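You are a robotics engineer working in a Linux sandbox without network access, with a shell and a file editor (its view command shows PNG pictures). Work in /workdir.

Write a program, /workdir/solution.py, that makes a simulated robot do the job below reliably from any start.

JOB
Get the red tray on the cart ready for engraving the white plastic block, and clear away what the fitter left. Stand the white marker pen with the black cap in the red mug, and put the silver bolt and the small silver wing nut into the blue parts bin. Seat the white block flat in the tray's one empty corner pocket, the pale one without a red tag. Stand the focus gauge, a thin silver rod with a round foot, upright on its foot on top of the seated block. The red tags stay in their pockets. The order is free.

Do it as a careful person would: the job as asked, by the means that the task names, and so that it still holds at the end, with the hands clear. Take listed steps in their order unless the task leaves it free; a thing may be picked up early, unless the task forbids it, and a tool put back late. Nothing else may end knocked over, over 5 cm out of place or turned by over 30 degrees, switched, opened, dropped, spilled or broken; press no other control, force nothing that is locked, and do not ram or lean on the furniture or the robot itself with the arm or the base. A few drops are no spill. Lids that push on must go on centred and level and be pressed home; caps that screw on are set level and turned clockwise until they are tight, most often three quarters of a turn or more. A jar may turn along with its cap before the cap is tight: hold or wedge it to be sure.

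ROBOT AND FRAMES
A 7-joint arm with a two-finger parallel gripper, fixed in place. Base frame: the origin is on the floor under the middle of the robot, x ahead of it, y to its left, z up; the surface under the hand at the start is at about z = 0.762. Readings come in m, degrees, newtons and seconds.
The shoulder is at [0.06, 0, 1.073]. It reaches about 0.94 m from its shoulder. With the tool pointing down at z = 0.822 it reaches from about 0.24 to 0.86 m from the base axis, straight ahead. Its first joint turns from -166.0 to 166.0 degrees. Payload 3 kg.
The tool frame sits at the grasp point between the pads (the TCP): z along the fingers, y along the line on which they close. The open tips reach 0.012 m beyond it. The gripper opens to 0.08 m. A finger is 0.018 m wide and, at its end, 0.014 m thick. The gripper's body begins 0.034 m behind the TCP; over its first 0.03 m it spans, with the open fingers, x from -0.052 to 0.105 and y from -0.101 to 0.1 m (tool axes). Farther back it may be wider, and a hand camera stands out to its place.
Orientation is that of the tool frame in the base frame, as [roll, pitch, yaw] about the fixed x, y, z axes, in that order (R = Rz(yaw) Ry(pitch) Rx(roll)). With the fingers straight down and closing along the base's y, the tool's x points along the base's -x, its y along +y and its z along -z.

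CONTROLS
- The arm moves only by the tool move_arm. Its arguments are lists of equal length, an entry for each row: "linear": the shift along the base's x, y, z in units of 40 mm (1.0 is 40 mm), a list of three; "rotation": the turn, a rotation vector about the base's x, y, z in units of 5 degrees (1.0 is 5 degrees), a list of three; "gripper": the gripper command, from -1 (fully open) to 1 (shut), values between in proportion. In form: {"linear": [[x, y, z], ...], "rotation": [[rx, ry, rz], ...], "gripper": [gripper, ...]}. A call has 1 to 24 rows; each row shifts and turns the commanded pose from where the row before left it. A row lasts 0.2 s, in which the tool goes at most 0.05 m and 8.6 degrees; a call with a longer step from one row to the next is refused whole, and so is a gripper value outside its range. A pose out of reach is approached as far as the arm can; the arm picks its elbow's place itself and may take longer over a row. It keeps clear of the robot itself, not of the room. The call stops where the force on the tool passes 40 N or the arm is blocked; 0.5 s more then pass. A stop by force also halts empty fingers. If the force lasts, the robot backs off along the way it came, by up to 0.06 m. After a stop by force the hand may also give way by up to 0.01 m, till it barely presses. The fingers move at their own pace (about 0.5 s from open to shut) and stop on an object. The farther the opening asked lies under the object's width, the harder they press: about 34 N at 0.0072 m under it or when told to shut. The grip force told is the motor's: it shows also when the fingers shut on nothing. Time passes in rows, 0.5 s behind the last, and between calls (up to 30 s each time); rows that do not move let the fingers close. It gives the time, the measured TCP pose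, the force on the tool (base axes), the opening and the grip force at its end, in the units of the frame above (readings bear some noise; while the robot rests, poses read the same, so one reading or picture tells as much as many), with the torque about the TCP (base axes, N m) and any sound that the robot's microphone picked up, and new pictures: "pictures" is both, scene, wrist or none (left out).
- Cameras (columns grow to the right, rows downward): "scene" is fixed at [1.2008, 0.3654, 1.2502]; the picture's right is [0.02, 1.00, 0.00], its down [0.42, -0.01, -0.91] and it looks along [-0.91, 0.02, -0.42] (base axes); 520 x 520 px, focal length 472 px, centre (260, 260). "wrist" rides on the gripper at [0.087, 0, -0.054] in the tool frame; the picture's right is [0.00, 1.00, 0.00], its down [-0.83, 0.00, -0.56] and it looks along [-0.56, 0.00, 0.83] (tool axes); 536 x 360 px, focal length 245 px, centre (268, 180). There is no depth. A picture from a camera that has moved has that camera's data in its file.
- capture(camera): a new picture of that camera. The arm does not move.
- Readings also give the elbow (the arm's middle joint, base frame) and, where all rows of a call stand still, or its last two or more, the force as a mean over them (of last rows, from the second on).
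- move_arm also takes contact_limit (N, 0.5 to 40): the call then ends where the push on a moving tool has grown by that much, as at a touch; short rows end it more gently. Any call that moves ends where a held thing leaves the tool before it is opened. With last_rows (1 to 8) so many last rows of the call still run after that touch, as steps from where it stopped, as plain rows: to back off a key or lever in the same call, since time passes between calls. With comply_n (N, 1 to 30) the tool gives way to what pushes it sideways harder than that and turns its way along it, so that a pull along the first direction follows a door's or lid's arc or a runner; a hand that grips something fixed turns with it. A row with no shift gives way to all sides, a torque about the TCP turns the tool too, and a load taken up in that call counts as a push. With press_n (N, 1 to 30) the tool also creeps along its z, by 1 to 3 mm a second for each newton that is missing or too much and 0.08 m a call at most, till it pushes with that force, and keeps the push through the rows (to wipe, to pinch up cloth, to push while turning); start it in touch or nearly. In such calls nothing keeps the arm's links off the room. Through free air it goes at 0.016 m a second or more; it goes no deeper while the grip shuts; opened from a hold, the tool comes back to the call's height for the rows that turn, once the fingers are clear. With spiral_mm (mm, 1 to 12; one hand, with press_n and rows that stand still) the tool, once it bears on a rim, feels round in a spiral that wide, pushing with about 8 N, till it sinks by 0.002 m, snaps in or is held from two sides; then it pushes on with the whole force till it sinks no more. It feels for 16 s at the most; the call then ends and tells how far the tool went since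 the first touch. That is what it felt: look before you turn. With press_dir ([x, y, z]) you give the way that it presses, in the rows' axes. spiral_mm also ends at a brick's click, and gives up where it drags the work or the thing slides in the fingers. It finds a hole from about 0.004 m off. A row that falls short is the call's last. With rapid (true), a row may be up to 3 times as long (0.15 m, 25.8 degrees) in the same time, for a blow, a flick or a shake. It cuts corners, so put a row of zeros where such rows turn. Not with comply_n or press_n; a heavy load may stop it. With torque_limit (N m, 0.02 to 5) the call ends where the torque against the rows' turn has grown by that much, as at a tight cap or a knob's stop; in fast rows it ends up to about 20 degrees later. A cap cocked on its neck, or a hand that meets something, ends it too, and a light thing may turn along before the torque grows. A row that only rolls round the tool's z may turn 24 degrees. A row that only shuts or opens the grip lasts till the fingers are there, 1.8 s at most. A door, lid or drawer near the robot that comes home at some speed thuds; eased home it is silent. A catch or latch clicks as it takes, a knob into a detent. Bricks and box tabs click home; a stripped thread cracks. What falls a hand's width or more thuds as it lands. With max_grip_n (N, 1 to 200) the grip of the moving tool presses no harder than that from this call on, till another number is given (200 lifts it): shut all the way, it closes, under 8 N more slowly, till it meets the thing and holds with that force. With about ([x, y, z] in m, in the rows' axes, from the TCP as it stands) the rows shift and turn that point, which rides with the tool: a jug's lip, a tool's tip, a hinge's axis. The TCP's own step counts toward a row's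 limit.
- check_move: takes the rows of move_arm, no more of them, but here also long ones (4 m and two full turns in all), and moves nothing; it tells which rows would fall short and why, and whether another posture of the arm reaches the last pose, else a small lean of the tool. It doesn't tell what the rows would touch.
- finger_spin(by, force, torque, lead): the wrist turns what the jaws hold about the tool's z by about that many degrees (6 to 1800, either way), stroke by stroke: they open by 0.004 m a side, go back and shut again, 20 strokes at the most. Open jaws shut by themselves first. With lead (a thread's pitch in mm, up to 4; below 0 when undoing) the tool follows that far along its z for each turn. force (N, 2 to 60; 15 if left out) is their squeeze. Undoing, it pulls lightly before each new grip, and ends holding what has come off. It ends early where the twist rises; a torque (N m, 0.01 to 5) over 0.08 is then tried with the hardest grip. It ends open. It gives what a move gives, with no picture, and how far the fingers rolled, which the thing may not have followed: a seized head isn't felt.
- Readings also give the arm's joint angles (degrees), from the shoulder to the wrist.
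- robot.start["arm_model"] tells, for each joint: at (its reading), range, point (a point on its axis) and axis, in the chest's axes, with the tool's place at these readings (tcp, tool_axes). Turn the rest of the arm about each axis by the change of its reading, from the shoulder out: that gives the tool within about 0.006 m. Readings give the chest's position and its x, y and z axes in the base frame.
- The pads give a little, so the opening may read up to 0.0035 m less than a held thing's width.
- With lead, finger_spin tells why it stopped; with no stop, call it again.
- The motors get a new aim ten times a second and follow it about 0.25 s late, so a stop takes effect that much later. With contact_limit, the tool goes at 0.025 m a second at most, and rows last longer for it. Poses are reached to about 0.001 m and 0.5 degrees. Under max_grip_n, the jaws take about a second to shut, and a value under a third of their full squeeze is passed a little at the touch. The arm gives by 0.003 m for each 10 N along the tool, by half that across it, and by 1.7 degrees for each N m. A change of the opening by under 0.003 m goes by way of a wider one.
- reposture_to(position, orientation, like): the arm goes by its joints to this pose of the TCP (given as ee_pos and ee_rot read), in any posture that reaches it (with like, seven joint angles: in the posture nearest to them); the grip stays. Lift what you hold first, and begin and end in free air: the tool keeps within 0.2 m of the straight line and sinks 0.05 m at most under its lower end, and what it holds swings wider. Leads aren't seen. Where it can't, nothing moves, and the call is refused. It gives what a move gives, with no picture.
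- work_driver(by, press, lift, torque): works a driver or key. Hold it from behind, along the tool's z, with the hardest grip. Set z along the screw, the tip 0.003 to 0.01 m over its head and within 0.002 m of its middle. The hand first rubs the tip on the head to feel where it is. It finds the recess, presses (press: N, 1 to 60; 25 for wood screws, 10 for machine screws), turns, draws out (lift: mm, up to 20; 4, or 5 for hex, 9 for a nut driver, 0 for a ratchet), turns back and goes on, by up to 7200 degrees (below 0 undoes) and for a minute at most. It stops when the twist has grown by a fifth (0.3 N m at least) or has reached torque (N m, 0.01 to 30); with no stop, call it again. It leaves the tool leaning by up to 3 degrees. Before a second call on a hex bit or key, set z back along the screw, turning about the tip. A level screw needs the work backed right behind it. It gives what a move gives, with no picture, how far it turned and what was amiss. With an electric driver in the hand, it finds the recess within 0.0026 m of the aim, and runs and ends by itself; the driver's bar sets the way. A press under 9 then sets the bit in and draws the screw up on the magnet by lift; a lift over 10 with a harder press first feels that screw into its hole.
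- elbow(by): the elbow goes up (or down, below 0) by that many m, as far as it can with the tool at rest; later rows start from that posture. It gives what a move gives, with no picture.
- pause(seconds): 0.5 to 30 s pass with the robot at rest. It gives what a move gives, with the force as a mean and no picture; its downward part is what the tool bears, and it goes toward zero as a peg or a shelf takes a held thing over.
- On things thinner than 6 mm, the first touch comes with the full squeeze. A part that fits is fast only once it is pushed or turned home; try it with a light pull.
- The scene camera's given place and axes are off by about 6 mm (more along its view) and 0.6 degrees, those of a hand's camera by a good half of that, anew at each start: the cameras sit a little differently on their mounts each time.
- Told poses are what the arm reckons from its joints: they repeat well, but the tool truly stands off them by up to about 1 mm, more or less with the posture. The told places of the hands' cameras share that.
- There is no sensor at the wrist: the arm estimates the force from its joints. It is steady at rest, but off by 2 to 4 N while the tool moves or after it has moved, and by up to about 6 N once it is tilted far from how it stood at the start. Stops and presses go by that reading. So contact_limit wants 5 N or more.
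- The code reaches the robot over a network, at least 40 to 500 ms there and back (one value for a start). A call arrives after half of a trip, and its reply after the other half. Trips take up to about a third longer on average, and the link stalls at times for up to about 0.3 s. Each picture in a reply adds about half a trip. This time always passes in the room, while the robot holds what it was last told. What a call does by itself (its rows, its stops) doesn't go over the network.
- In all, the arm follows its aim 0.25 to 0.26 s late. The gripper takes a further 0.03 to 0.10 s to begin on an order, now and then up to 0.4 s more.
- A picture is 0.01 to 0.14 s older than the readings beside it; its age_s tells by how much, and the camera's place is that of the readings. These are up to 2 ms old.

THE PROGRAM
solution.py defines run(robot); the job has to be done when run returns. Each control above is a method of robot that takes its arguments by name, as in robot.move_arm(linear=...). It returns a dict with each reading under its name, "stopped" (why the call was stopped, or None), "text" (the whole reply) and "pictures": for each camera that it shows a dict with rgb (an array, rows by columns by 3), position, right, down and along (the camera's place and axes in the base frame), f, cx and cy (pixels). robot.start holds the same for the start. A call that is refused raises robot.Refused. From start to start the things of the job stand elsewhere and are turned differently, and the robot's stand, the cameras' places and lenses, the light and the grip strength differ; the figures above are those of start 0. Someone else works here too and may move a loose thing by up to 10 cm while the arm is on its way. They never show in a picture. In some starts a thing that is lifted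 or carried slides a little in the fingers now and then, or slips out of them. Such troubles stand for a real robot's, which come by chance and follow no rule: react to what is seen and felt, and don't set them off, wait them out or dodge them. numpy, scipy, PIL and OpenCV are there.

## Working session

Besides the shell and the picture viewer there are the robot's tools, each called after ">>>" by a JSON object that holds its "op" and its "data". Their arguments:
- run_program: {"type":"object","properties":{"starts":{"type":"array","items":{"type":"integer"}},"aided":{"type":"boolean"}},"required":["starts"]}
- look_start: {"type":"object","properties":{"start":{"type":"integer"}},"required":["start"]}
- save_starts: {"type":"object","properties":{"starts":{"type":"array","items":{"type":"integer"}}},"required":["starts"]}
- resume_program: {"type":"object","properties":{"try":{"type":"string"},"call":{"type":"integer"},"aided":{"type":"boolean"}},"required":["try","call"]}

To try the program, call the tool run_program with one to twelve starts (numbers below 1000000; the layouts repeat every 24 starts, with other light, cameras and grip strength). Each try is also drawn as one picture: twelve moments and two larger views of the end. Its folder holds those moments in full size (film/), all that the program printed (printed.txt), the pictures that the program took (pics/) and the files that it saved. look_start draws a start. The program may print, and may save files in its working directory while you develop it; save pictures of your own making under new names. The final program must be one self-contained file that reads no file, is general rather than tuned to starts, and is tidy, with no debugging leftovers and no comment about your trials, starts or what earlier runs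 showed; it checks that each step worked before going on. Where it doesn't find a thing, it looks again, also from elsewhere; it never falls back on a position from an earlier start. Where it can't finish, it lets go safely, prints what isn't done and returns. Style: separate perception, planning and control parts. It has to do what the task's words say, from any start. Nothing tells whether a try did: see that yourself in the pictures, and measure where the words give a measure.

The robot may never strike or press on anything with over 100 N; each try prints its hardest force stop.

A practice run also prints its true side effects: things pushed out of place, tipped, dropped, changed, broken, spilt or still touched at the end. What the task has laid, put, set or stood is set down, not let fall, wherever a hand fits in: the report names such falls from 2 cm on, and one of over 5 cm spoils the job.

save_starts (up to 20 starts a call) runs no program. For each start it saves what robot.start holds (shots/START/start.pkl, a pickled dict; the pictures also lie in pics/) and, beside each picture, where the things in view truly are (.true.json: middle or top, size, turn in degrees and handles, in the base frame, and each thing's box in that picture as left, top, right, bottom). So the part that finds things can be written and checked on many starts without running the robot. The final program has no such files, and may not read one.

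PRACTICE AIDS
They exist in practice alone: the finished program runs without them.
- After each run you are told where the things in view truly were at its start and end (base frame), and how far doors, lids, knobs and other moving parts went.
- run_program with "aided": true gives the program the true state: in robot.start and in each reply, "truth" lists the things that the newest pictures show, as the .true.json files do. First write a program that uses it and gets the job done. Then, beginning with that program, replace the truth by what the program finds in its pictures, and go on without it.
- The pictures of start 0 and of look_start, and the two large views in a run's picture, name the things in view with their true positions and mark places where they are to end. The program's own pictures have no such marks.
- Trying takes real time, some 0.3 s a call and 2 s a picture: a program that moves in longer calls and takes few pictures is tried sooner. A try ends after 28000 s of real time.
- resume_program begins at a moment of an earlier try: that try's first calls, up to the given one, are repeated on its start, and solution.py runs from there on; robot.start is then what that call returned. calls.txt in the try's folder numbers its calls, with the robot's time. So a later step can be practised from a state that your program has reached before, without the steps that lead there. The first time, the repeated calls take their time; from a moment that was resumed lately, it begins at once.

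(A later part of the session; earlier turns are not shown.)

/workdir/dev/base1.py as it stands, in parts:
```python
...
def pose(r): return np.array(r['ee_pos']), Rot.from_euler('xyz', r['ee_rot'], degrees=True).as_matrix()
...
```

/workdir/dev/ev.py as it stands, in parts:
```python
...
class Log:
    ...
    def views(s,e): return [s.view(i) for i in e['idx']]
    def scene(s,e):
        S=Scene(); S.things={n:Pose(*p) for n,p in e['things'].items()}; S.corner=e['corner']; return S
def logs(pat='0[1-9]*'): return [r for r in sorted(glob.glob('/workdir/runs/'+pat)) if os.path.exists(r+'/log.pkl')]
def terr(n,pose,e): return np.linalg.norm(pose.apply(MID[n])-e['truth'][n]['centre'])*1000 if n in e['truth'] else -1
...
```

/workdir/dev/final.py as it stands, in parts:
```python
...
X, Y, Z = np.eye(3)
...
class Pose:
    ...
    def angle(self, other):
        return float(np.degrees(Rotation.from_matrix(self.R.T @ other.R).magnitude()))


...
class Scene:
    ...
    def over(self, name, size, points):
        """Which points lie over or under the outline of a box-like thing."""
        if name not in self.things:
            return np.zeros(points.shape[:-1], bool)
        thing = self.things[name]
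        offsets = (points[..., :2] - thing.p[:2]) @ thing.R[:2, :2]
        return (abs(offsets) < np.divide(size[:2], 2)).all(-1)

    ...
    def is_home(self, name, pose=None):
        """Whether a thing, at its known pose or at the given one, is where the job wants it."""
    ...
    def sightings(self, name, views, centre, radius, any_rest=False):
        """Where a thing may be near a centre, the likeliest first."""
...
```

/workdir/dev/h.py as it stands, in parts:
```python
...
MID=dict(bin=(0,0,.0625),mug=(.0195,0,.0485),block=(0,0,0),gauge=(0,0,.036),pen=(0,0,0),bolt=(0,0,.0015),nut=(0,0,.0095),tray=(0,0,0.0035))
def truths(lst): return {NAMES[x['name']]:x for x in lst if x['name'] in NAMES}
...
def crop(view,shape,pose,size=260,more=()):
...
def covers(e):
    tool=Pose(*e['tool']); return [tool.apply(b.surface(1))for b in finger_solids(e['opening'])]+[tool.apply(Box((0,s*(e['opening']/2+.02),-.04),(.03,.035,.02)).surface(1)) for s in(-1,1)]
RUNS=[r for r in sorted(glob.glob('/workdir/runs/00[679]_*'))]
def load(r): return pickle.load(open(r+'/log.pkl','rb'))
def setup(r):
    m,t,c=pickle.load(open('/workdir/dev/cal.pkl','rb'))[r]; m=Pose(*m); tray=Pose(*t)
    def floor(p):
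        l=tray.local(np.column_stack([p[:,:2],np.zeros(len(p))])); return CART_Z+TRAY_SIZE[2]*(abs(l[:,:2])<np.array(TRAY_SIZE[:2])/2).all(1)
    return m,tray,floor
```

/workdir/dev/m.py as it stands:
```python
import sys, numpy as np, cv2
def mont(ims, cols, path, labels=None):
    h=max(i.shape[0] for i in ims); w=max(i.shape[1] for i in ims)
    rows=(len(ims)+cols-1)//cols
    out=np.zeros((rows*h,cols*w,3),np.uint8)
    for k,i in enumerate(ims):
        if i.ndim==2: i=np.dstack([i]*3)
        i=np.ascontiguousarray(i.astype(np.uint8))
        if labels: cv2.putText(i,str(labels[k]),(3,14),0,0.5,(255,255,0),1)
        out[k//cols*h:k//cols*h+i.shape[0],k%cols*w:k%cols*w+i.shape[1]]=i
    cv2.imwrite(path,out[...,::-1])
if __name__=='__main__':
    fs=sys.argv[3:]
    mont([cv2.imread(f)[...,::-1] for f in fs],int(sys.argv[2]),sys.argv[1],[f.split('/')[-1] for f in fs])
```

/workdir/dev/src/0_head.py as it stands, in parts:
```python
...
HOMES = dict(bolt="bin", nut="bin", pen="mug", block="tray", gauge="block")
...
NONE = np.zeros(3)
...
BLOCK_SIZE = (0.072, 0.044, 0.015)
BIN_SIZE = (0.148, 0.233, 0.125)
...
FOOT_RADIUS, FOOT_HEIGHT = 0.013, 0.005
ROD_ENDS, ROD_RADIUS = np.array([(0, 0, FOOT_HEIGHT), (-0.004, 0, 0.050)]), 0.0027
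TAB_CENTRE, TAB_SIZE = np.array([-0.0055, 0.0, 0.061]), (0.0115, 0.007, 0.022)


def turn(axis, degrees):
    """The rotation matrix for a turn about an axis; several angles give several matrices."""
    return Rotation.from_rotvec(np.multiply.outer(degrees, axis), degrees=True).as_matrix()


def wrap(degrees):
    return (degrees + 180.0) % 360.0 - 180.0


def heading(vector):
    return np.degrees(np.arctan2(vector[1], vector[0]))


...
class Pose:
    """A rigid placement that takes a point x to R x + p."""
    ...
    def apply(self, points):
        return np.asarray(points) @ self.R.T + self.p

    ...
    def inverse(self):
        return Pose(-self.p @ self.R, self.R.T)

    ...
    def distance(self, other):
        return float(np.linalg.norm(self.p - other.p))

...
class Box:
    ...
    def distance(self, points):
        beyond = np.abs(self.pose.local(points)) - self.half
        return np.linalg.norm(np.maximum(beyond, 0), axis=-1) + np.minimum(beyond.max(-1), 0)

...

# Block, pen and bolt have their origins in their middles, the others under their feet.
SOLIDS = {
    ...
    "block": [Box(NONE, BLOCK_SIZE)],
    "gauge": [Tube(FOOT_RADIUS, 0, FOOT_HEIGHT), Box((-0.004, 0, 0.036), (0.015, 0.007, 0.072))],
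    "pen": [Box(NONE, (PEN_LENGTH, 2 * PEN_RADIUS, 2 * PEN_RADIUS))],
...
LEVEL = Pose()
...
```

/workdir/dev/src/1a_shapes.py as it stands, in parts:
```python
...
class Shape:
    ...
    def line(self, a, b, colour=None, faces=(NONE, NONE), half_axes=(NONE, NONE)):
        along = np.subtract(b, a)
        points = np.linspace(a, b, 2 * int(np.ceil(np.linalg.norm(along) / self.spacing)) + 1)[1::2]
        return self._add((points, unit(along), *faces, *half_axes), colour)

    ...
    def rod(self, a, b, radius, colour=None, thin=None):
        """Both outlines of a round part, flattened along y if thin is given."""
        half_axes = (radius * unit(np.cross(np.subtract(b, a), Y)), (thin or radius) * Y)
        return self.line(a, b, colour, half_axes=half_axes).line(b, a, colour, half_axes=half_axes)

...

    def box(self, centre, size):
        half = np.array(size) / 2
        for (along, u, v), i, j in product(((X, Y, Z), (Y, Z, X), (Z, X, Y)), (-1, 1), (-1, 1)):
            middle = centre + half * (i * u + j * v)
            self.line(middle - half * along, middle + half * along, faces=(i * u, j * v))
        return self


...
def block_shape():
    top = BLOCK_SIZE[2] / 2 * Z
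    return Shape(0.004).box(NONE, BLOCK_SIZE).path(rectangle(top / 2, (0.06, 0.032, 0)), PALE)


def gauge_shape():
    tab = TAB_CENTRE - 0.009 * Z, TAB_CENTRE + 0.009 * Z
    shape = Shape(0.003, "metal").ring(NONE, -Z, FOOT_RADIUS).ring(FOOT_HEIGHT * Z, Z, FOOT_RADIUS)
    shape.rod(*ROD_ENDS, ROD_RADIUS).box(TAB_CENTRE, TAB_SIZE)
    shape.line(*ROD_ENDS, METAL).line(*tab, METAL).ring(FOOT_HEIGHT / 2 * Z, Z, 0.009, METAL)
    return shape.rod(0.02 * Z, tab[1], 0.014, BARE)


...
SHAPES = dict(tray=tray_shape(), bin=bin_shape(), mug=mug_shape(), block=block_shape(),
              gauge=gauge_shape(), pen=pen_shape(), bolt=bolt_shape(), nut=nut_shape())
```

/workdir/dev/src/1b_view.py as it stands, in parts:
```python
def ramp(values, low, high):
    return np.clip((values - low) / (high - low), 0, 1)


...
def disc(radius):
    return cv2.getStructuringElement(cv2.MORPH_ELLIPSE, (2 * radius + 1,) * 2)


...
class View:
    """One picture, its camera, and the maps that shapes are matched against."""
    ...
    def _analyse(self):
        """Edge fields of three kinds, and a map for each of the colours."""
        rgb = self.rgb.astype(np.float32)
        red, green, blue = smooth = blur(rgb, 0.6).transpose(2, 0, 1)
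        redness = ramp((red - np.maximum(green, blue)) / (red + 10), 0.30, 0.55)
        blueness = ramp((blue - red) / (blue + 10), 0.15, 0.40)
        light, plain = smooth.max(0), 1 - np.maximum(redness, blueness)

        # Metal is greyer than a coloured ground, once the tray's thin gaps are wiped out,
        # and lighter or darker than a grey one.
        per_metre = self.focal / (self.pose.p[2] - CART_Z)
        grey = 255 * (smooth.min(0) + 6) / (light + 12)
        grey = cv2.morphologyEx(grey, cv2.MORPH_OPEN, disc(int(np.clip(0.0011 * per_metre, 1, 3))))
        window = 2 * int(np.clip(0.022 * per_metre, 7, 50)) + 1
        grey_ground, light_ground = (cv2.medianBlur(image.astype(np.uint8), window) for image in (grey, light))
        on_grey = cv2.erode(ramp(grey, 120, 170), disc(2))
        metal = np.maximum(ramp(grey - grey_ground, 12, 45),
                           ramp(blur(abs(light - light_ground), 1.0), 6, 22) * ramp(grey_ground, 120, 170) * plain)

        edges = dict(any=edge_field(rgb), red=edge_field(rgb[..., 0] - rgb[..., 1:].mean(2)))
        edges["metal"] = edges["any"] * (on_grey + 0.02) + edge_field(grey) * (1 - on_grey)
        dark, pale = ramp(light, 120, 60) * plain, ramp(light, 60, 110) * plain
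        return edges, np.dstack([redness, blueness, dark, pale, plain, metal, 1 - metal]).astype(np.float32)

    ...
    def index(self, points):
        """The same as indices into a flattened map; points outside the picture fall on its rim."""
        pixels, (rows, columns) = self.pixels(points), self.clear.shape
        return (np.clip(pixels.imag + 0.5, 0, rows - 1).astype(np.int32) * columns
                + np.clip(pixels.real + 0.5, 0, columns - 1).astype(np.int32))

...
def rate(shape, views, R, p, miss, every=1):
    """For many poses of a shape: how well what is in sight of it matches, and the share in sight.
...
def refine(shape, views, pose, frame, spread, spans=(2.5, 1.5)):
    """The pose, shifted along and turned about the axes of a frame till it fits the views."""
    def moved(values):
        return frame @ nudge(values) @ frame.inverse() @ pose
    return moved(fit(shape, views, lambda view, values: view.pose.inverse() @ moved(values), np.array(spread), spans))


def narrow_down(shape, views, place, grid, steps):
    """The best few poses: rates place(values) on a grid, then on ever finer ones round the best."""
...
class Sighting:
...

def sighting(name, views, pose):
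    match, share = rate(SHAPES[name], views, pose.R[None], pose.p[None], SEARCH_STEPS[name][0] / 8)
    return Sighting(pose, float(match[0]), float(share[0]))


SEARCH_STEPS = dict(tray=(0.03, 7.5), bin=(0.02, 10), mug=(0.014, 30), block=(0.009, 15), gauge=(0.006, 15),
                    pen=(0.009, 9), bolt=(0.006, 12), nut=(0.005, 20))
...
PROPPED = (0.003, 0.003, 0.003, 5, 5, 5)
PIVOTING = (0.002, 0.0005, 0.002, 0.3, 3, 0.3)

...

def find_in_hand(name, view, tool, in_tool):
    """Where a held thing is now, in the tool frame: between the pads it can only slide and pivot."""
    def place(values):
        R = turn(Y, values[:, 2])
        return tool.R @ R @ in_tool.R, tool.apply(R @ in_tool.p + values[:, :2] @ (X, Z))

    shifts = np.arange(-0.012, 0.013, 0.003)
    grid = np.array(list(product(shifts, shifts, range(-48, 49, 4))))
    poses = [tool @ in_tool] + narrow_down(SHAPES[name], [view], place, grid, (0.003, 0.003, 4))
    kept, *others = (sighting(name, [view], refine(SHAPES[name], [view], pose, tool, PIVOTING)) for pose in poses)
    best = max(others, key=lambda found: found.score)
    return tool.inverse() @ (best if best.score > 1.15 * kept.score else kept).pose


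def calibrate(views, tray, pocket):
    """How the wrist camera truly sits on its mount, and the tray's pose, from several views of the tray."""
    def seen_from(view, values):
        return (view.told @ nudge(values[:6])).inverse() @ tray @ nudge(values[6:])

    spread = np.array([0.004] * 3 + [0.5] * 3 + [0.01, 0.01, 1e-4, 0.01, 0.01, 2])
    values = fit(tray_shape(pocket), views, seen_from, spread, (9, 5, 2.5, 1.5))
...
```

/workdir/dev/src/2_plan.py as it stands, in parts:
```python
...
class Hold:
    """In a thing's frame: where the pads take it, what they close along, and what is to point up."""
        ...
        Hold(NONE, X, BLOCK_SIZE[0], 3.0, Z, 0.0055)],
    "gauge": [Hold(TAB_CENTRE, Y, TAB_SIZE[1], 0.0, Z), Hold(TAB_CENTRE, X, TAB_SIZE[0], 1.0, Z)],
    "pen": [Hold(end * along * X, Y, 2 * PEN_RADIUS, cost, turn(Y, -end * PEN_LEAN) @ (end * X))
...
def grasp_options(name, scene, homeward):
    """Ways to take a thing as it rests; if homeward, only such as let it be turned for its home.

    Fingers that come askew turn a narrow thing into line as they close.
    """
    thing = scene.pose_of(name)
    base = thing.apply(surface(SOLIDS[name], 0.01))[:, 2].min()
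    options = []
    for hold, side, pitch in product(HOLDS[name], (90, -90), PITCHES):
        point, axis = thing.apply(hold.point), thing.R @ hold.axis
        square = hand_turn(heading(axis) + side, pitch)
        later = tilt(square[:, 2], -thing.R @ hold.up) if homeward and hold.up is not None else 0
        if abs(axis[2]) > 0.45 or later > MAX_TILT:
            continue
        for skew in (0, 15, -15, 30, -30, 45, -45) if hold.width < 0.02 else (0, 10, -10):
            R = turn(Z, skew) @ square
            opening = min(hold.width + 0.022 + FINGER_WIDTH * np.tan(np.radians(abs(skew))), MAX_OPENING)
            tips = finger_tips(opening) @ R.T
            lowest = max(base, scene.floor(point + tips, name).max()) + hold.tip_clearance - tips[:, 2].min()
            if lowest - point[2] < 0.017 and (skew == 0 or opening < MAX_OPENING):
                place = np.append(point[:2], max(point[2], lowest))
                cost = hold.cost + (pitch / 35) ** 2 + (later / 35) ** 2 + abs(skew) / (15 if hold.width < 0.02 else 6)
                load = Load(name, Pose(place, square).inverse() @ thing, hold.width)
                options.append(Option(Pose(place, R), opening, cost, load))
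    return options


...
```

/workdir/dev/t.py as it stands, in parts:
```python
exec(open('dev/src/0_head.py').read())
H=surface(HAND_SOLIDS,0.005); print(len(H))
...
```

View /workdir/dev/b.png

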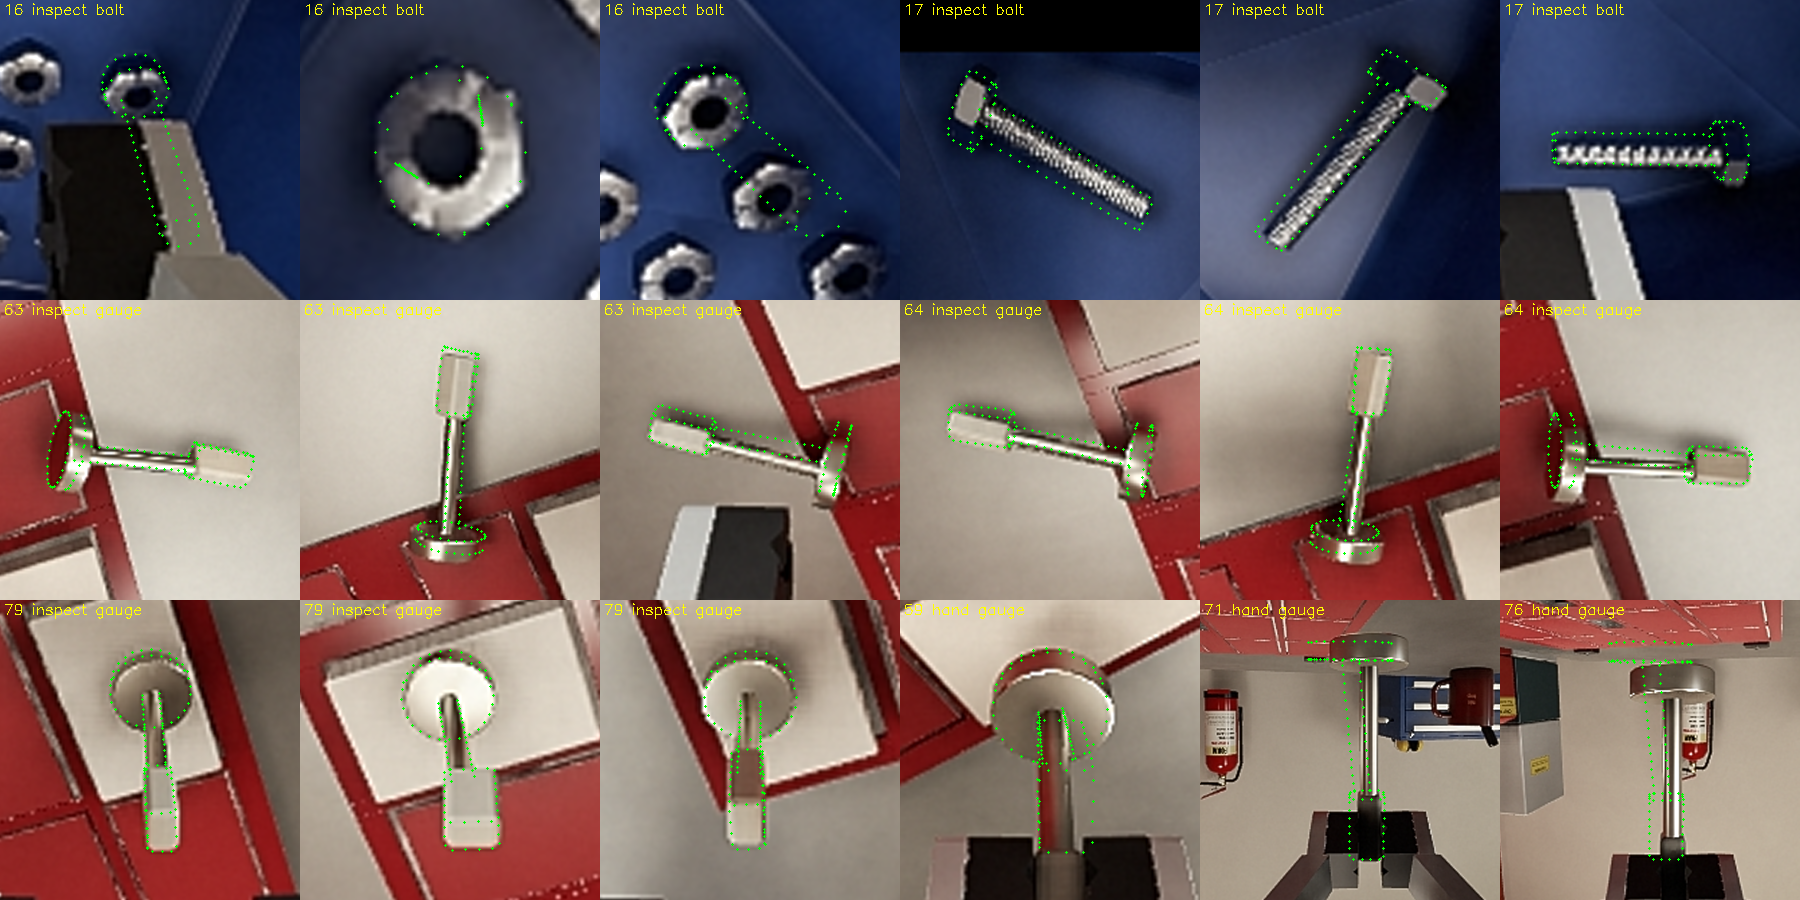

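View /workdir/dev/a.png

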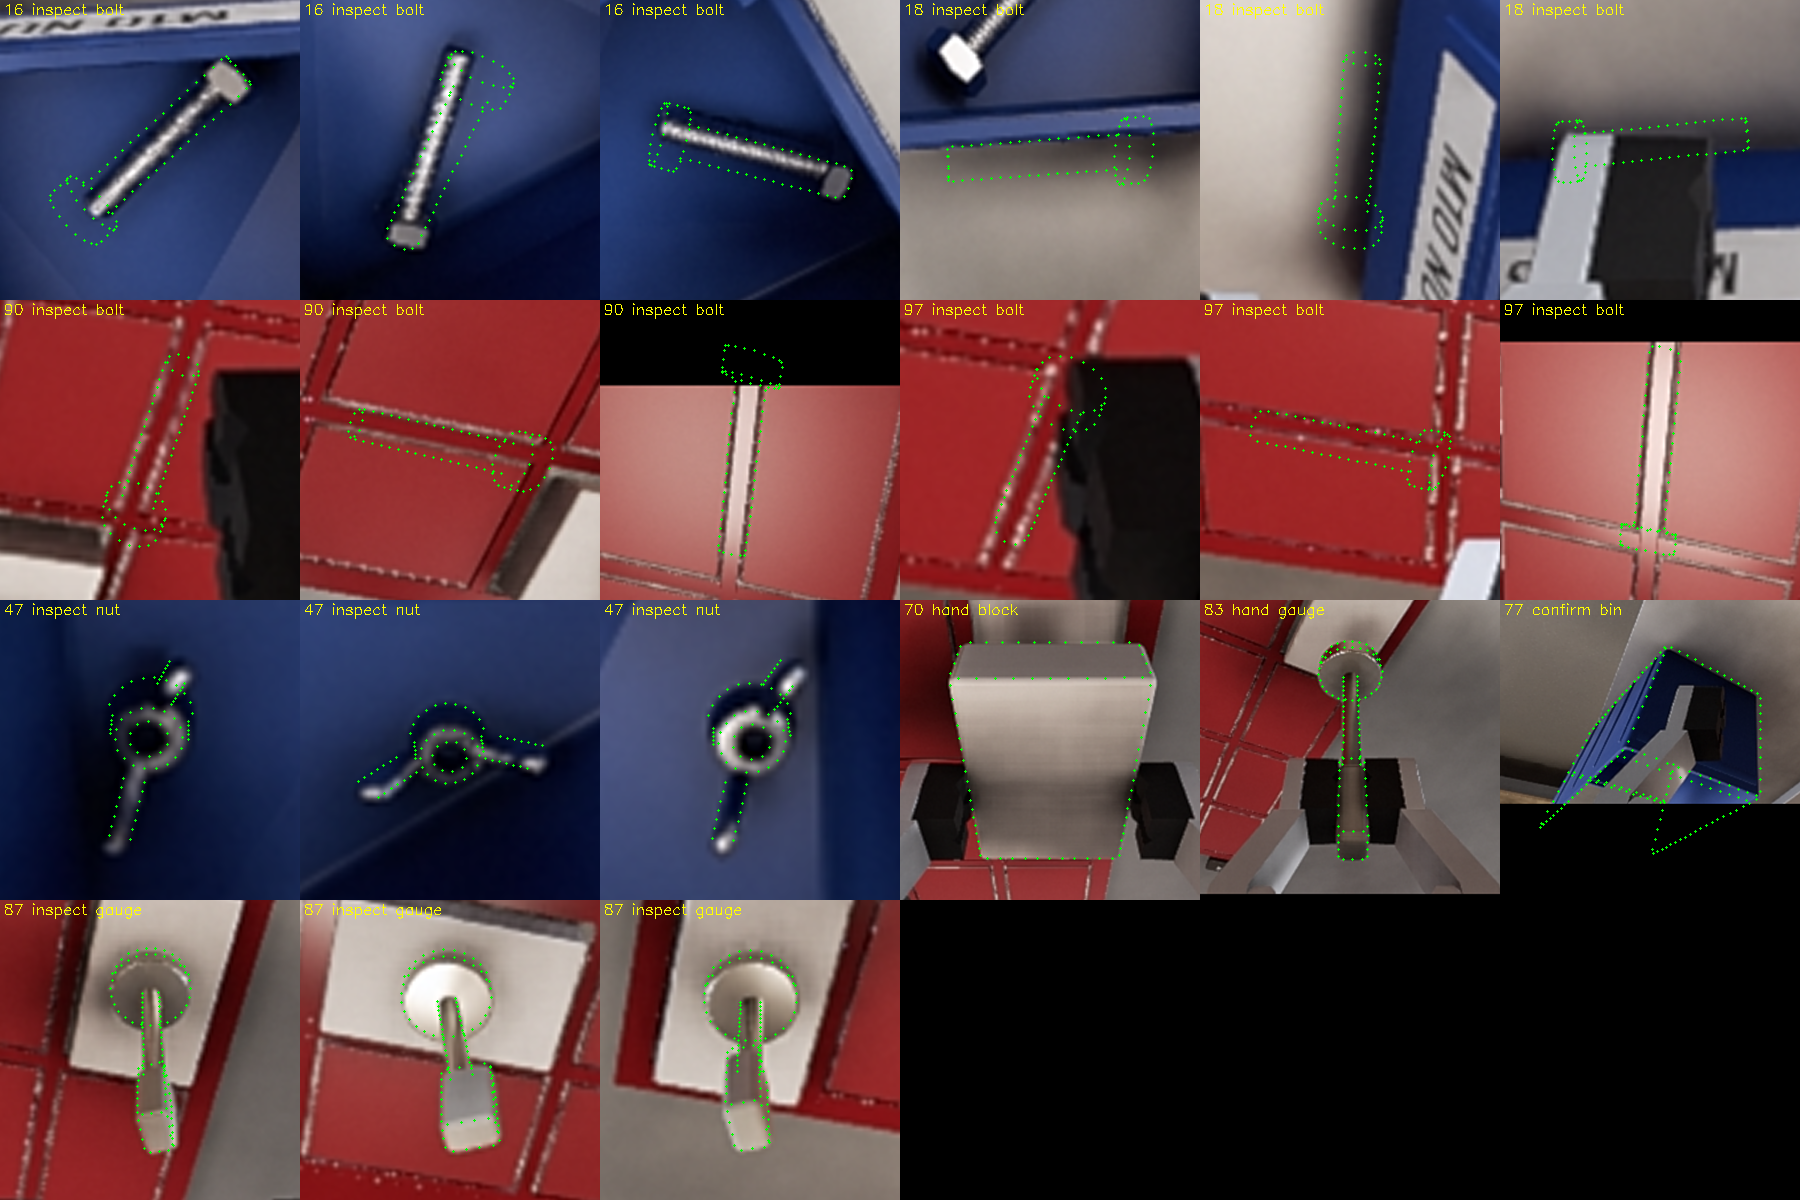

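```bash
cd /workdir/dev; export OMP_NUM_THREADS=1 OPENBLAS_NUM_THREADS=1; python - <<'E'
def sub(f,*pairs):
    s=open(f).read()
    for a,b in zip(pairs[::2],pairs[1::2]):
        assert a in s,(f,a)
        s=s.replace(a,b)
    open(f,'w').write(s)
sub('src/0_head.py','''ROD_ENDS, ROD_RADIUS = np.array([(0, 0, FOOT_HEIGHT), (-0.004, 0, 0.050)]), 0.0027
TAB_CENTRE, TAB_SIZE = np.array([-0.0055, 0.0, 0.061]), (0.0115, 0.007, 0.022)
''','''ROD_RADIUS, ROD_LENGTH, ROD_LEAN = 0.0027, 0.045, 5.3
TAB_SIZE = (0.0115, 0.007, 0.022)
''','''# Block, pen and bolt have their origins''','''# The gauge's rod leans a little on its foot, and ends in a flat tab.
ROD = Pose(FOOT_HEIGHT * Z, turn(Y, -ROD_LEAN))
TAB = ROD @ Pose((ROD_LENGTH + TAB_SIZE[2] / 2) * Z)

# Block, pen and bolt have their origins''','Box((-0.004, 0, 0.036), (0.015, 0.007, 0.072))','Box(ROD.apply(0.034 * Z), (*TAB_SIZE[:2], 0.066), ROD.R)')
sub('src/1a_shapes.py','''    def box(self, centre, size):
        half = np.array(size) / 2
        for (along, u, v), i, j in product(((X, Y, Z), (Y, Z, X), (Z, X, Y)), (-1, 1), (-1, 1)):
            middle = centre + half * (i * u + j * v)
            self.line(middle - half * along, middle + half * along, faces=(i * u, j * v))
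''','''    def box(self, pose, size):
        for (along, u, v), i, j in product(((X, Y, Z), (Y, Z, X), (Z, X, Y)), (-1, 1), (-1, 1)):
            ends = pose.apply((i * u + j * v + (-along, along)) * size / 2)
            self.line(*ends, faces=(i * pose.R @ u, j * pose.R @ v))
''','.box(NONE, BLOCK_SIZE)','.box(LEVEL, BLOCK_SIZE)','''    tab = TAB_CENTRE - 0.009 * Z, TAB_CENTRE + 0.009 * Z
''','''    rod, tab = ROD.apply([NONE, ROD_LENGTH * Z]), TAB.apply([-0.009 * Z, 0.009 * Z])
''','shape.rod(*ROD_ENDS, ROD_RADIUS).box(TAB_CENTRE, TAB_SIZE)','shape.rod(*rod, ROD_RADIUS).box(TAB, TAB_SIZE)','shape.line(*ROD_ENDS','shape.line(*rod')
sub('src/2_plan.py','[Hold(TAB_CENTRE, Y, TAB_SIZE[1], 0.0, Z), Hold(TAB_CENTRE, X, TAB_SIZE[0], 1.0, Z)]','[Hold(TAB.p, Y, TAB_SIZE[1], 0.0, Z), Hold(TAB.p, TAB.R[:, 0], TAB_SIZE[0], 1.0, Z)]',
'''            continue
        for skew in''','''            continue
        R_held = Rotation.align_vectors([axis * (1, 1, 0)], [axis])[0].as_matrix() @ thing.R
        held = Pose(point - R_held @ hold.point, R_held)
        for skew in''','Pose(place, square).inverse() @ thing','Pose(place, square).inverse() @ held','Fingers that come askew turn a narrow thing into line as they close.','The pads turn the thing into line as they close, so the fingers may come askew.')
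open('sub.py','w').write('''def sub(f,*pairs):
    f='/workdir/dev/'+f; s=open(f).read()
    for a,b in zip(pairs[::2],pairs[1::2]):
        assert a in s,(f,a)
        s=s.replace(a,b)
    open(f,'w').write(s)
def between(f,a,b,new):
    f='/workdir/dev/'+f; s=open(f).read(); i=s.index(a); j=s.index(b,i) if b else len(s); open(f,'w').write(s[:i]+new+s[j:])
''')
sub('src/1b_view.py','''        on_grey = cv2.erode(ramp(grey, 120, 170), disc(2))
''','''        on_grey = cv2.erode(ramp(grey, 120, 170), disc(2))
        on_blue = cv2.dilate(blueness, disc(2))
''','(on_grey + 0.02)','(np.maximum(on_grey, BLUEW * on_blue) + 0.02)',
'''def sighting(name, views, pose):
    match, share = rate(SHAPES[name], views, pose.R[None], pose.p[None], SEARCH_STEPS[name][0] / 8)
    return Sighting(pose, float(match[0]), float(share[0]))
''','''BLUEW, POWER = 1.0, 0.01


def sighting(name, views, pose):
    """How well a pose holds up in each of the views: a true thing shows in all that can see it."""
    matches, shares = np.hstack([rate(SHAPES[name], [view], pose.R[None], pose.p[None], SEARCH_STEPS[name][0] / 8)
                                 for view in views])
    weights = (shares / [view.pose.distance(pose) for view in views]) ** 2 + 1e-9
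    return Sighting(pose, np.average((matches + 0.02) ** POWER, weights=weights) ** (1 / POWER) - 0.02, shares.max())
''')
E
cat > replay.py <<'E'
from ev import *
from multiprocessing import Pool
for a in sys.argv[3:]: exec(a)
names=sys.argv[2].split(',')
def job(r):
    L=Log(r); out=[]
    for i,e in enumerate(L.events):
        n=e['name']
        if e['kind']!='inspect' or n not in names or n not in e['truth']: continue
        S=L.scene(e); V=L.views(e); t=time.time(); T=e['truth'][n]
        F=S.sightings(n,V,e['centre'],.13,any_rest=True); tol={'bin':12,'mug':8}.get(n,5)
        if F and n in HOMES and hasattr(S,'settled'): F=S.settled(n,V,F)
        def good(f):
            if terr(n,f.pose,e)>tol: return False
            tl=np.degrees(np.arccos(np.clip(f.pose.R[2,2],-1,1)))
            if n in('nut','gauge') and abs(tl-T['tilt'])>25: return False
            if T['tilt']<8 or n=='bolt' and abs(f.pose.R[2,0])<.3 and T['size'][2]<.03:
                dy=wrap(heading(f.pose.R[:,0])-T['yaw']); dy=wrap(2*dy)/2 if n in('block','nut') else dy
                return abs(dy)<25
            return True
        inside=np.hypot(*(np.array(T['centre'])-e['centre'])[:2])<.06
        g=max([f.score for f in F if good(f)],default=0); nr=max([f.score for f in F if not good(f) and terr(n,f.pose,e)<30],default=0)
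        far=[f for f in F if terr(n,f.pose,e)>=30]; b=max(far,key=lambda f:f.score) if far else None
        where='bin' if n in('bolt','nut') and S.over('bin',BIN_SIZE,np.array(T['centre'])) else 'home' if n in HOMES and n in S.things and S.is_home(n) else 'lying' if n=='gauge' and T['tilt']>30 else 'free'
        out.append((n,where,inside,g,nr,b.score if b else 0,f'{L.name[1:3]}s{L.name.split("start")[1]}:{i}',time.time()-t,b and (b.pose.p,b.pose.R)))
    return out
if __name__=='__main__':
    with Pool(2) as p: R=sum(p.map(job,logs(sys.argv[1]),1),[])
    pickle.dump(R,open('replay.pkl','wb'))
    for n in names:
        for w in('free','lying','home','bin'):
            X=sorted([r for r in R if r[:3]==(n,w,True)],key=lambda r:r[3])
            if X: print(n,w,len(X),'med %.2f'%np.median([r[3] for r in X]),'low',' '.join(f'{r[3]:.2f}@{r[6]}' for r in X[:3]),'| beaten',' '.join(f'{r[3]:.2f}<{r[4]:.2f}@{r[6]}' for r in X if r[4]>r[3]))
        X=sorted([r for r in R if r[0]==n],key=lambda r:-r[5])
        if X: print('   false',' '.join(f'{r[5]:.2f}@{r[6]}' for r in X[:5]),'t %.1f'%np.mean([r[7] for r in X]))
E
for o in "BLUEW=0;POWER=1" "BLUEW=1;POWER=1" "BLUEW=1;POWER=.01"; do echo $o; python replay.py '010*' bolt,nut,gauge "$o"; done
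```

```text
BLUEW=0;POWER=1
bolt free 2 med 0.46 low 0.46@10s0:6 0.47@10s9:6 | beaten 
bolt bin 3 med 0.31 low 0.28@10s0:16 0.31@10s9:16 0.34@10s0:110 | beaten 
   false 0.38@10s0:101 0.33@10s0:18 0.32@10s0:97 0.30@10s9:16 0.29@10s0:89 t 0.9
nut free 2 med 0.39 low 0.38@10s0:7 0.40@10s9:7 | beaten 
nut bin 2 med 0.39 low 0.34@10s9:26 0.43@10s0:47 | beaten 
   false 0.28@10s9:26 0.17@10s0:47 0.17@10s0:7 0.16@10s9:7 t 1.2
gauge free 4 med 0.51 low 0.48@10s0:5 0.49@10s0:64 0.54@10s9:43 | beaten 
gauge home 4 med 0.30 low 0.24@10s9:65 0.25@10s9:64 0.35@10s9:79 | beaten 0.24<0.28@10s9:65 0.25<0.30@10s9:64
   false 0.26@10s9:64 0.24@10s9:66 0.23@10s9:79 0.22@10s9:65 0.20@10s9:43 t 1.7
BLUEW=1;POWER=1
bolt free 2 med 0.46 low 0.46@10s0:6 0.47@10s9:6 | beaten 
bolt bin 3 med 0.31 low 0.28@10s0:16 0.31@10s9:16 0.34@10s0:110 | beaten 
   false 0.38@10s0:101 0.33@10s0:18 0.32@10s0:97 0.30@10s9:16 0.29@10s0:89 t 0.9
nut free 2 med 0.39 low 0.38@10s0:7 0.40@10s9:7 | beaten 
nut bin 2 med 0.39 low 0.34@10s9:26 0.43@10s0:47 | beaten 
   false 0.28@10s9:26 0.17@10s0:47 0.17@10s0:7 0.16@10s9:7 t 1.2
gauge free 4 med 0.51 low 0.48@10s0:5 0.49@10s0:64 0.54@10s9:43 | beaten 
gauge home 4 med 0.30 low 0.24@10s9:65 0.25@10s9:64 0.35@10s9:79 | beaten 0.24<0.28@10s9:65 0.25<0.30@10s9:64
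   false 0.26@10s9:64 0.24@10s9:66 0.23@10s9:79 0.22@10s9:65 0.20@10s9:43 t 1.6
BLUEW=1;POWER=.01
bolt free 2 med 0.46 low 0.46@10s0:6 0.47@10s9:6 | beaten 
bolt bin 3 med 0.31 low 0.28@10s0:16 0.31@10s9:16 0.34@10s0:110 | beaten 
   false 0.38@10s0:101 0.33@10s0:18 0.32@10s0:97 0.30@10s9:16 0.29@10s0:89 t 1.0
nut free 2 med 0.39 low 0.38@10s0:7 0.40@10s9:7 | beaten 
nut bin 2 med 0.39 low 0.34@10s9:26 0.43@10s0:47 | beaten 
   false 0.28@10s9:26 0.17@10s0:47 0.17@10s0:7 0.16@10s9:7 t 1.2
gauge free 4 med 0.51 low 0.48@10s0:5 0.49@10s0:64 0.54@10s9:43 | beaten 
gauge home 4 med 0.30 low 0.24@10s9:65 0.25@10s9:64 0.35@10s9:79 | beaten 0.24<0.28@10s9:65 0.25<0.30@10s9:64
   false 0.26@10s9:64 0.24@10s9:66 0.23@10s9:79 0.22@10s9:65 0.20@10s9:43 t 1.7
```

```bash
cd /workdir/dev; export OMP_NUM_THREADS=1 OPENBLAS_NUM_THREADS=1; sed -i 's/^for a in sys.argv\[3:\]: exec(a)/import h\nfor a in sys.argv[3:]: exec(a,vars(h))/' replay.py; python - <<'E'
from sub import *
between('src/1b_view.py','    shifts = np.arange(-0.012','def calibrate','''    def likelihood(found):
        moved = tool.inverse() @ found.pose @ in_tool.inverse()
        return found.score / (1 + (moved.distance(LEVEL) / HD) ** 2 + (moved.angle(LEVEL) / HA) ** 2)

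    shape, shifts = SHAPES[name], np.arange(-0.012, 0.013, 0.003)
    poses = [tool @ in_tool]
    for pivot in (12, 48):
        grid = np.array(list(product(shifts, shifts, range(-pivot, pivot + 1, 4))))
        poses += narrow_down(shape, [view], place, grid, (0.003, 0.003, 4))
    found = [sighting(name, [view], refine(shape, [view], pose, tool, PIVOTING)) for pose in poses]
    return tool.inverse() @ max(found, key=likelihood).pose

HD, HA = 0.02, 40


''')
E
cat > t_hand.py <<'E'
from ev import *
import h
for a in sys.argv[2:]: exec(a,vars(h))
n=sys.argv[1]; C=[]
for r in RUNS:
    m,tray,floor=setup(r)
    for e in load(r):
        if e['load'] and e['tag'] in(['over '+n] if n=='pen' else ['over '+n,'near '+n]) and n in truths(e['truth']):
            v=View(e['picture'],m,covers(e)); v.tool=Pose(*e['tool'])
            C.append((r.split('start')[1],v,Pose(*e['load'][1:3])@Pose({'block':.0075,'pen':.009}.get(n,0)*Z),truths(e['truth'])[n]))
for r in logs():
    L=Log(r)
    for i,e in enumerate(L.events):
        if e['kind']=='hand' and e['name']==n: C.append((f"{L.name[1:3]}s{L.name.split('start')[1]}:{i}",L.views(e)[0],Pose(*e['prior']),e['truth'][n]))
R=[];ims=[];lab=[]
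for tag,v,prior,T in C:
    res=find_in_hand(n,v,v.tool,prior)
    def er(p):
        P=v.tool@p; return np.linalg.norm(P.apply(MID[n])-T['centre'])*1000, abs(np.degrees(np.arccos(np.clip(P.R[2,2],-1,1)))-T['tilt'])
    R.append((*er(prior),*er(res),sighting(n,[v],v.tool@res).score)); ims.append(crop(v,SHAPES[n],v.tool@res,300)); lab.append(tag+' %.0f/%.0f>%.0f/%.0f %.2f'%R[-1])
R=np.array(R); print(n,sys.argv[2:],len(R),'prior/res q50,90,100',np.quantile(R[:,:4],[.5,.9,1],axis=0).T.round(1).tolist(),'score',R[:,4].min().round(2))
o=np.argsort(-(R[:,2]+R[:,3]))[:6]; mont([ims[k] for k in o],6,f'w_{n}.png',[lab[k] for k in o])
E
(python t_hand.py gauge; python t_hand.py block) & python t_hand.py pen; wait; python m.py a.png 1 w_gauge.png w_block.png w_pen.png;  for o in "BLUEW=0;POWER=1" "BLUEW=1;POWER=1"; do echo $o; python replay.py '010*' bolt,nut "$o"; done
```

```text
pen [] 13 prior/res q50,90,100 [[3.0, 5.7, 7.5], [0.5, 6.7, 8.8], [2.4, 5.4, 6.6], [1.6, 2.9, 4.6]] score 0.49
gauge [] 26 prior/res q50,90,100 [[0.8, 3.3, 9.7], [0.2, 2.2, 10.8], [2.2, 5.9, 13.7], [1.4, 2.8, 10.8]] score 0.22
block [] 26 prior/res q50,90,100 [[0.8, 4.8, 5.9], [0.2, 0.8, 0.9], [1.4, 2.5, 3.5], [1.0, 1.9, 5.2]] score 0.56
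BLUEW=0;POWER=1
bolt free 2 med 0.47 low 0.46@10s0:6 0.47@10s9:6 | beaten 
bolt bin 3 med 0.33 low 0.31@10s0:16 0.33@10s9:16 0.36@10s0:110 | beaten 
   false 0.42@10s0:101 0.40@10s0:97 0.33@10s0:90 0.32@10s0:18 0.32@10s0:89 t 1.0
nut free 2 med 0.39 low 0.39@10s0:7 0.40@10s9:7 | beaten 
nut bin 2 med 0.39 low 0.34@10s9:26 0.44@10s0:47 | beaten 
   false 0.30@10s9:26 0.22@10s0:47 0.17@10s0:7 0.17@10s9:7 t 1.3
BLUEW=1;POWER=1
bolt free 2 med 0.47 low 0.46@10s0:6 0.47@10s9:6 | beaten 
bolt bin 3 med 0.31 low 0.29@10s0:16 0.31@10s9:16 0.36@10s0:110 | beaten 
   false 0.42@10s0:101 0.40@10s0:97 0.33@10s0:18 0.33@10s0:90 0.32@10s0:89 t 0.9
nut free 2 med 0.39 low 0.39@10s0:7 0.40@10s9:7 | beaten 
nut bin 2 med 0.39 low 0.35@10s9:26 0.44@10s0:47 | beaten 
   false 0.29@10s9:26 0.17@10s0:7 0.17@10s9:7 0.17@10s0:47 t 1.2
```

View /workdir/dev/a.png

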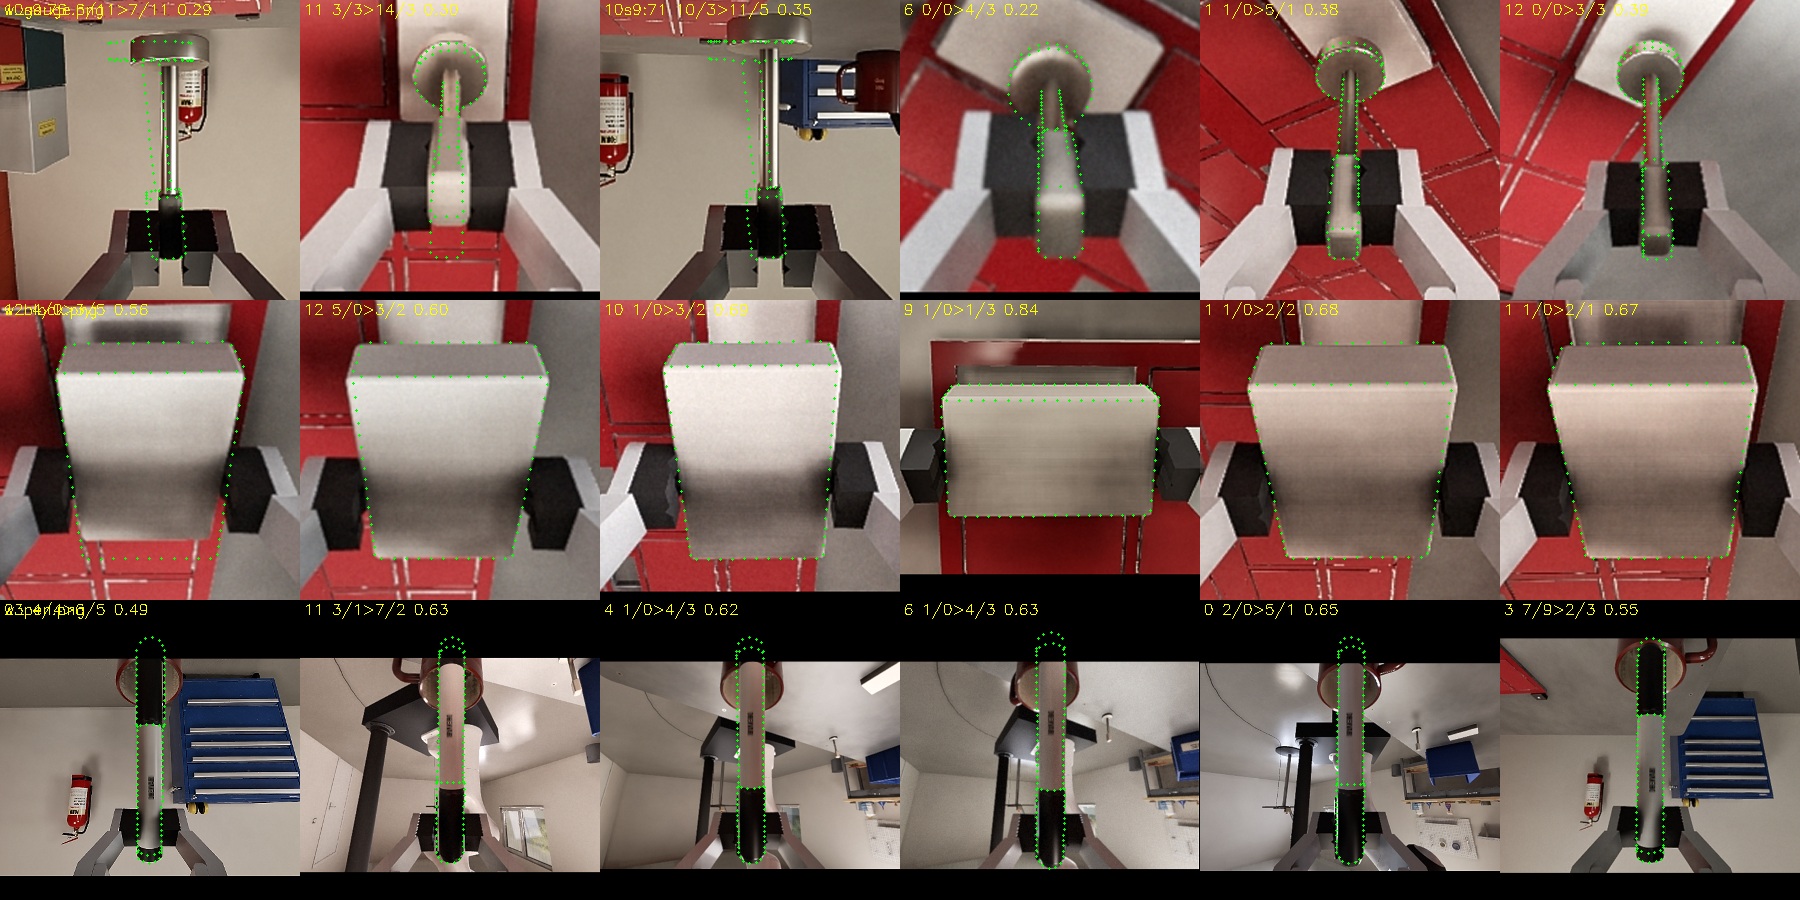

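```bash
cd /workdir/dev; export OMP_NUM_THREADS=1 OPENBLAS_NUM_THREADS=1; cat > t_slide.py <<'E'
from ev import *
for n in('block','gauge','pen'):
  for r in RUNS:
    line=''
    for e in load(r):
        if e['load'] and e['load'][0]==n and n in truths(e['truth']):
            tool=Pose(*e['tool']); P=tool@Pose(*e['load'][1:3])@Pose({'block':.0075,'pen':.009}.get(n,0)*Z); T=truths(e['truth'])[n]
            d=(T['centre']-P.apply(MID[n]))@tool.R*1000; dt=T['tilt']-np.degrees(np.arccos(np.clip(P.R[2,2],-1,1)))
            if np.linalg.norm(d)>2.5 or abs(dt)>2: line+=f" {e['tag'][:4]} d{d.round(1).tolist()} t{dt:.0f} down{(-Z@tool.R).round(1).tolist()}"
    if line: print(n,r.split('start')[1],line)
E
python t_slide.py
```

```text
block 3  over d[-0.1, 0.1, 4.9] t1 down[-0.0, -0.0, 1.0] near d[-0.6, -0.2, 5.9] t1 down[-0.0, -0.0, 1.0]
block 11  over d[0.1, -0.6, 3.0] t1 down[0.2, 0.0, 1.0] near d[-0.5, -0.9, 2.4] t1 down[0.2, 0.0, 1.0]
block 12  over d[-1.1, -0.9, 4.5] t-0 down[0.0, -0.0, 1.0] near d[-0.3, -0.7, 4.4] t-0 down[-0.0, 0.0, 1.0]
gauge 11  lift d[3.5, -0.4, 0.5] t2 down[-0.3, -0.0, 0.9] over d[3.0, -0.1, -0.4] t2 down[-0.3, 0.0, 1.0] near d[3.4, -0.9, -0.3] t3 down[-0.3, 0.0, 1.0]
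pen 23  over d[-1.1, 0.9, 3.5] t4 down[0.6, -0.0, 0.8] near d[-1.3, 0.7, 4.1] t5 down[0.7, -0.0, 0.8]
pen 3  lift d[-0.7, 1.4, 2.5] t4 down[-0.5, 0.0, 0.8] over d[-2.8, 2.5, 6.4] t9 down[0.6, 0.0, 0.8] near d[-2.5, 2.0, 7.1] t8 down[0.6, 0.0, 0.8]
pen 10  near d[0.6, 0.8, 2.4] t2 down[0.6, 0.0, 0.8]
pen 11  over d[-1.7, -0.7, 2.4] t-1 down[0.6, 0.0, 0.8] near d[-2.1, -0.7, 2.0] t-1 down[0.6, 0.0, 0.8]
pen 12  over d[-3.8, 1.2, 4.8] t7 down[0.6, 0.0, 0.8] near d[-3.4, 1.1, 6.1] t8 down[0.6, 0.0, 0.8]
pen 9  lift d[-0.8, 0.8, 0.9] t3 down[-0.5, 0.0, 0.8] over d[-2.1, 0.8, 2.8] t5 down[0.6, -0.0, 0.8] near d[-2.1, 1.3, 3.6] t5 down[0.6, 0.0, 0.8]
```

```bash
cd /workdir/dev; export OMP_NUM_THREADS=1 OPENBLAS_NUM_THREADS=1; python - <<'E'
from sub import *
between('src/1b_view.py','def find_in_hand','def calibrate','''def find_in_hand(name, view, tool, in_tool):
    """Where a held thing is now, in the tool frame: it may have slid out a little, and pivoted between the pads."""
    def place(values):
        R = turn(Y, values[:, 1])
        return tool.R @ R @ in_tool.R, tool.apply(R @ in_tool.p + np.outer(values[:, 0], Z))

    def change(found):
        moved = tool.inverse() @ found.pose @ in_tool.inverse()
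        return np.hypot(moved.distance(LEVEL) / 0.002, moved.angle(LEVEL) / 3)

    shape, grid = SHAPES[name], np.array(list(product(np.arange(-0.004, 0.013, 0.002), range(-36, 37, 3))))
    found = [sighting(name, [view], refine(shape, [view], pose, tool, PIVOTING))
             for pose in [tool @ in_tool] + narrow_down(shape, [view], place, grid, (0.002, 3))]
    best = max(found, key=lambda one: one.score / (1 + (change(one) / HD) ** 2))
    return tool.inverse() @ best.pose if change(best) > 1 else in_tool

HD=12


''')
sub('src/1b_view.py','PIVOTING = (0.002, 0.0005, 0.002, 0.3, 3, 0.3)','PIVOTING = (0.0005, 0.0005, 0.002, 0.3, 2, 0.3)')
E
(python t_hand.py gauge; python t_hand.py block) & python t_hand.py pen; wait; python m.py a.png 1 w_gauge.png w_block.png
for p in "(0.0001, 0.0005, 0.002, 0.3, 1, 0.3)" "(0.0002, 0.0005, 0.001, 0.3, 0.5, 0.3)"; do (python t_hand.py gauge "PIVOTING=$p"; python t_hand.py block "PIVOTING=$p") & python t_hand.py pen "PIVOTING=$p"; wait; done
```

```text
pen [] 13 prior/res q50,90,100 [[3.0, 5.7, 7.5], [0.5, 6.7, 8.8], [1.6, 4.2, 4.6], [1.0, 2.6, 4.3]] score 0.28
gauge [] 26 prior/res q50,90,100 [[0.8, 3.3, 9.7], [0.2, 2.2, 10.8], [1.0, 4.8, 8.5], [0.3, 5.0, 7.5]] score 0.17
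block [] 26 prior/res q50,90,100 [[0.8, 4.8, 5.9], [0.2, 0.8, 0.9], [0.9, 1.8, 3.6], [0.3, 2.5, 5.3]] score 0.46
pen ['PIVOTING=(0.0001, 0.0005, 0.002, 0.3, 1, 0.3)'] 13 prior/res q50,90,100 [[3.0, 5.7, 7.5], [0.5, 6.7, 8.8], [1.5, 3.6, 3.9], [0.6, 3.1, 4.3]] score 0.28
gauge ['PIVOTING=(0.0001, 0.0005, 0.002, 0.3, 1, 0.3)'] 26 prior/res q50,90,100 [[0.8, 3.3, 9.7], [0.2, 2.2, 10.8], [0.8, 4.8, 12.3], [0.3, 2.8, 7.0]] score 0.14
block ['PIVOTING=(0.0001, 0.0005, 0.002, 0.3, 1, 0.3)'] 26 prior/res q50,90,100 [[0.8, 4.8, 5.9], [0.2, 0.8, 0.9], [1.1, 3.0, 3.9], [0.3, 3.1, 5.0]] score 0.45
pen ['PIVOTING=(0.0002, 0.0005, 0.001, 0.3, 0.5, 0.3)'] 13 prior/res q50,90,100 [[3.0, 5.7, 7.5], [0.5, 6.7, 8.8], [1.5, 3.6, 3.9], [0.6, 3.3, 4.3]] score 0.28
gauge ['PIVOTING=(0.0002, 0.0005, 0.001, 0.3, 0.5, 0.3)'] 26 prior/res q50,90,100 [[0.8, 3.3, 9.7], [0.2, 2.2, 10.8], [0.9, 5.3, 8.6], [0.3, 4.4, 12.7]] score 0.16
block ['PIVOTING=(0.0002, 0.0005, 0.001, 0.3, 0.5, 0.3)'] 26 prior/res q50,90,100 [[0.8, 4.8, 5.9], [0.2, 0.8, 0.9], [0.9, 3.0, 4.0], [0.3, 4.3, 5.9]] score 0.45
```

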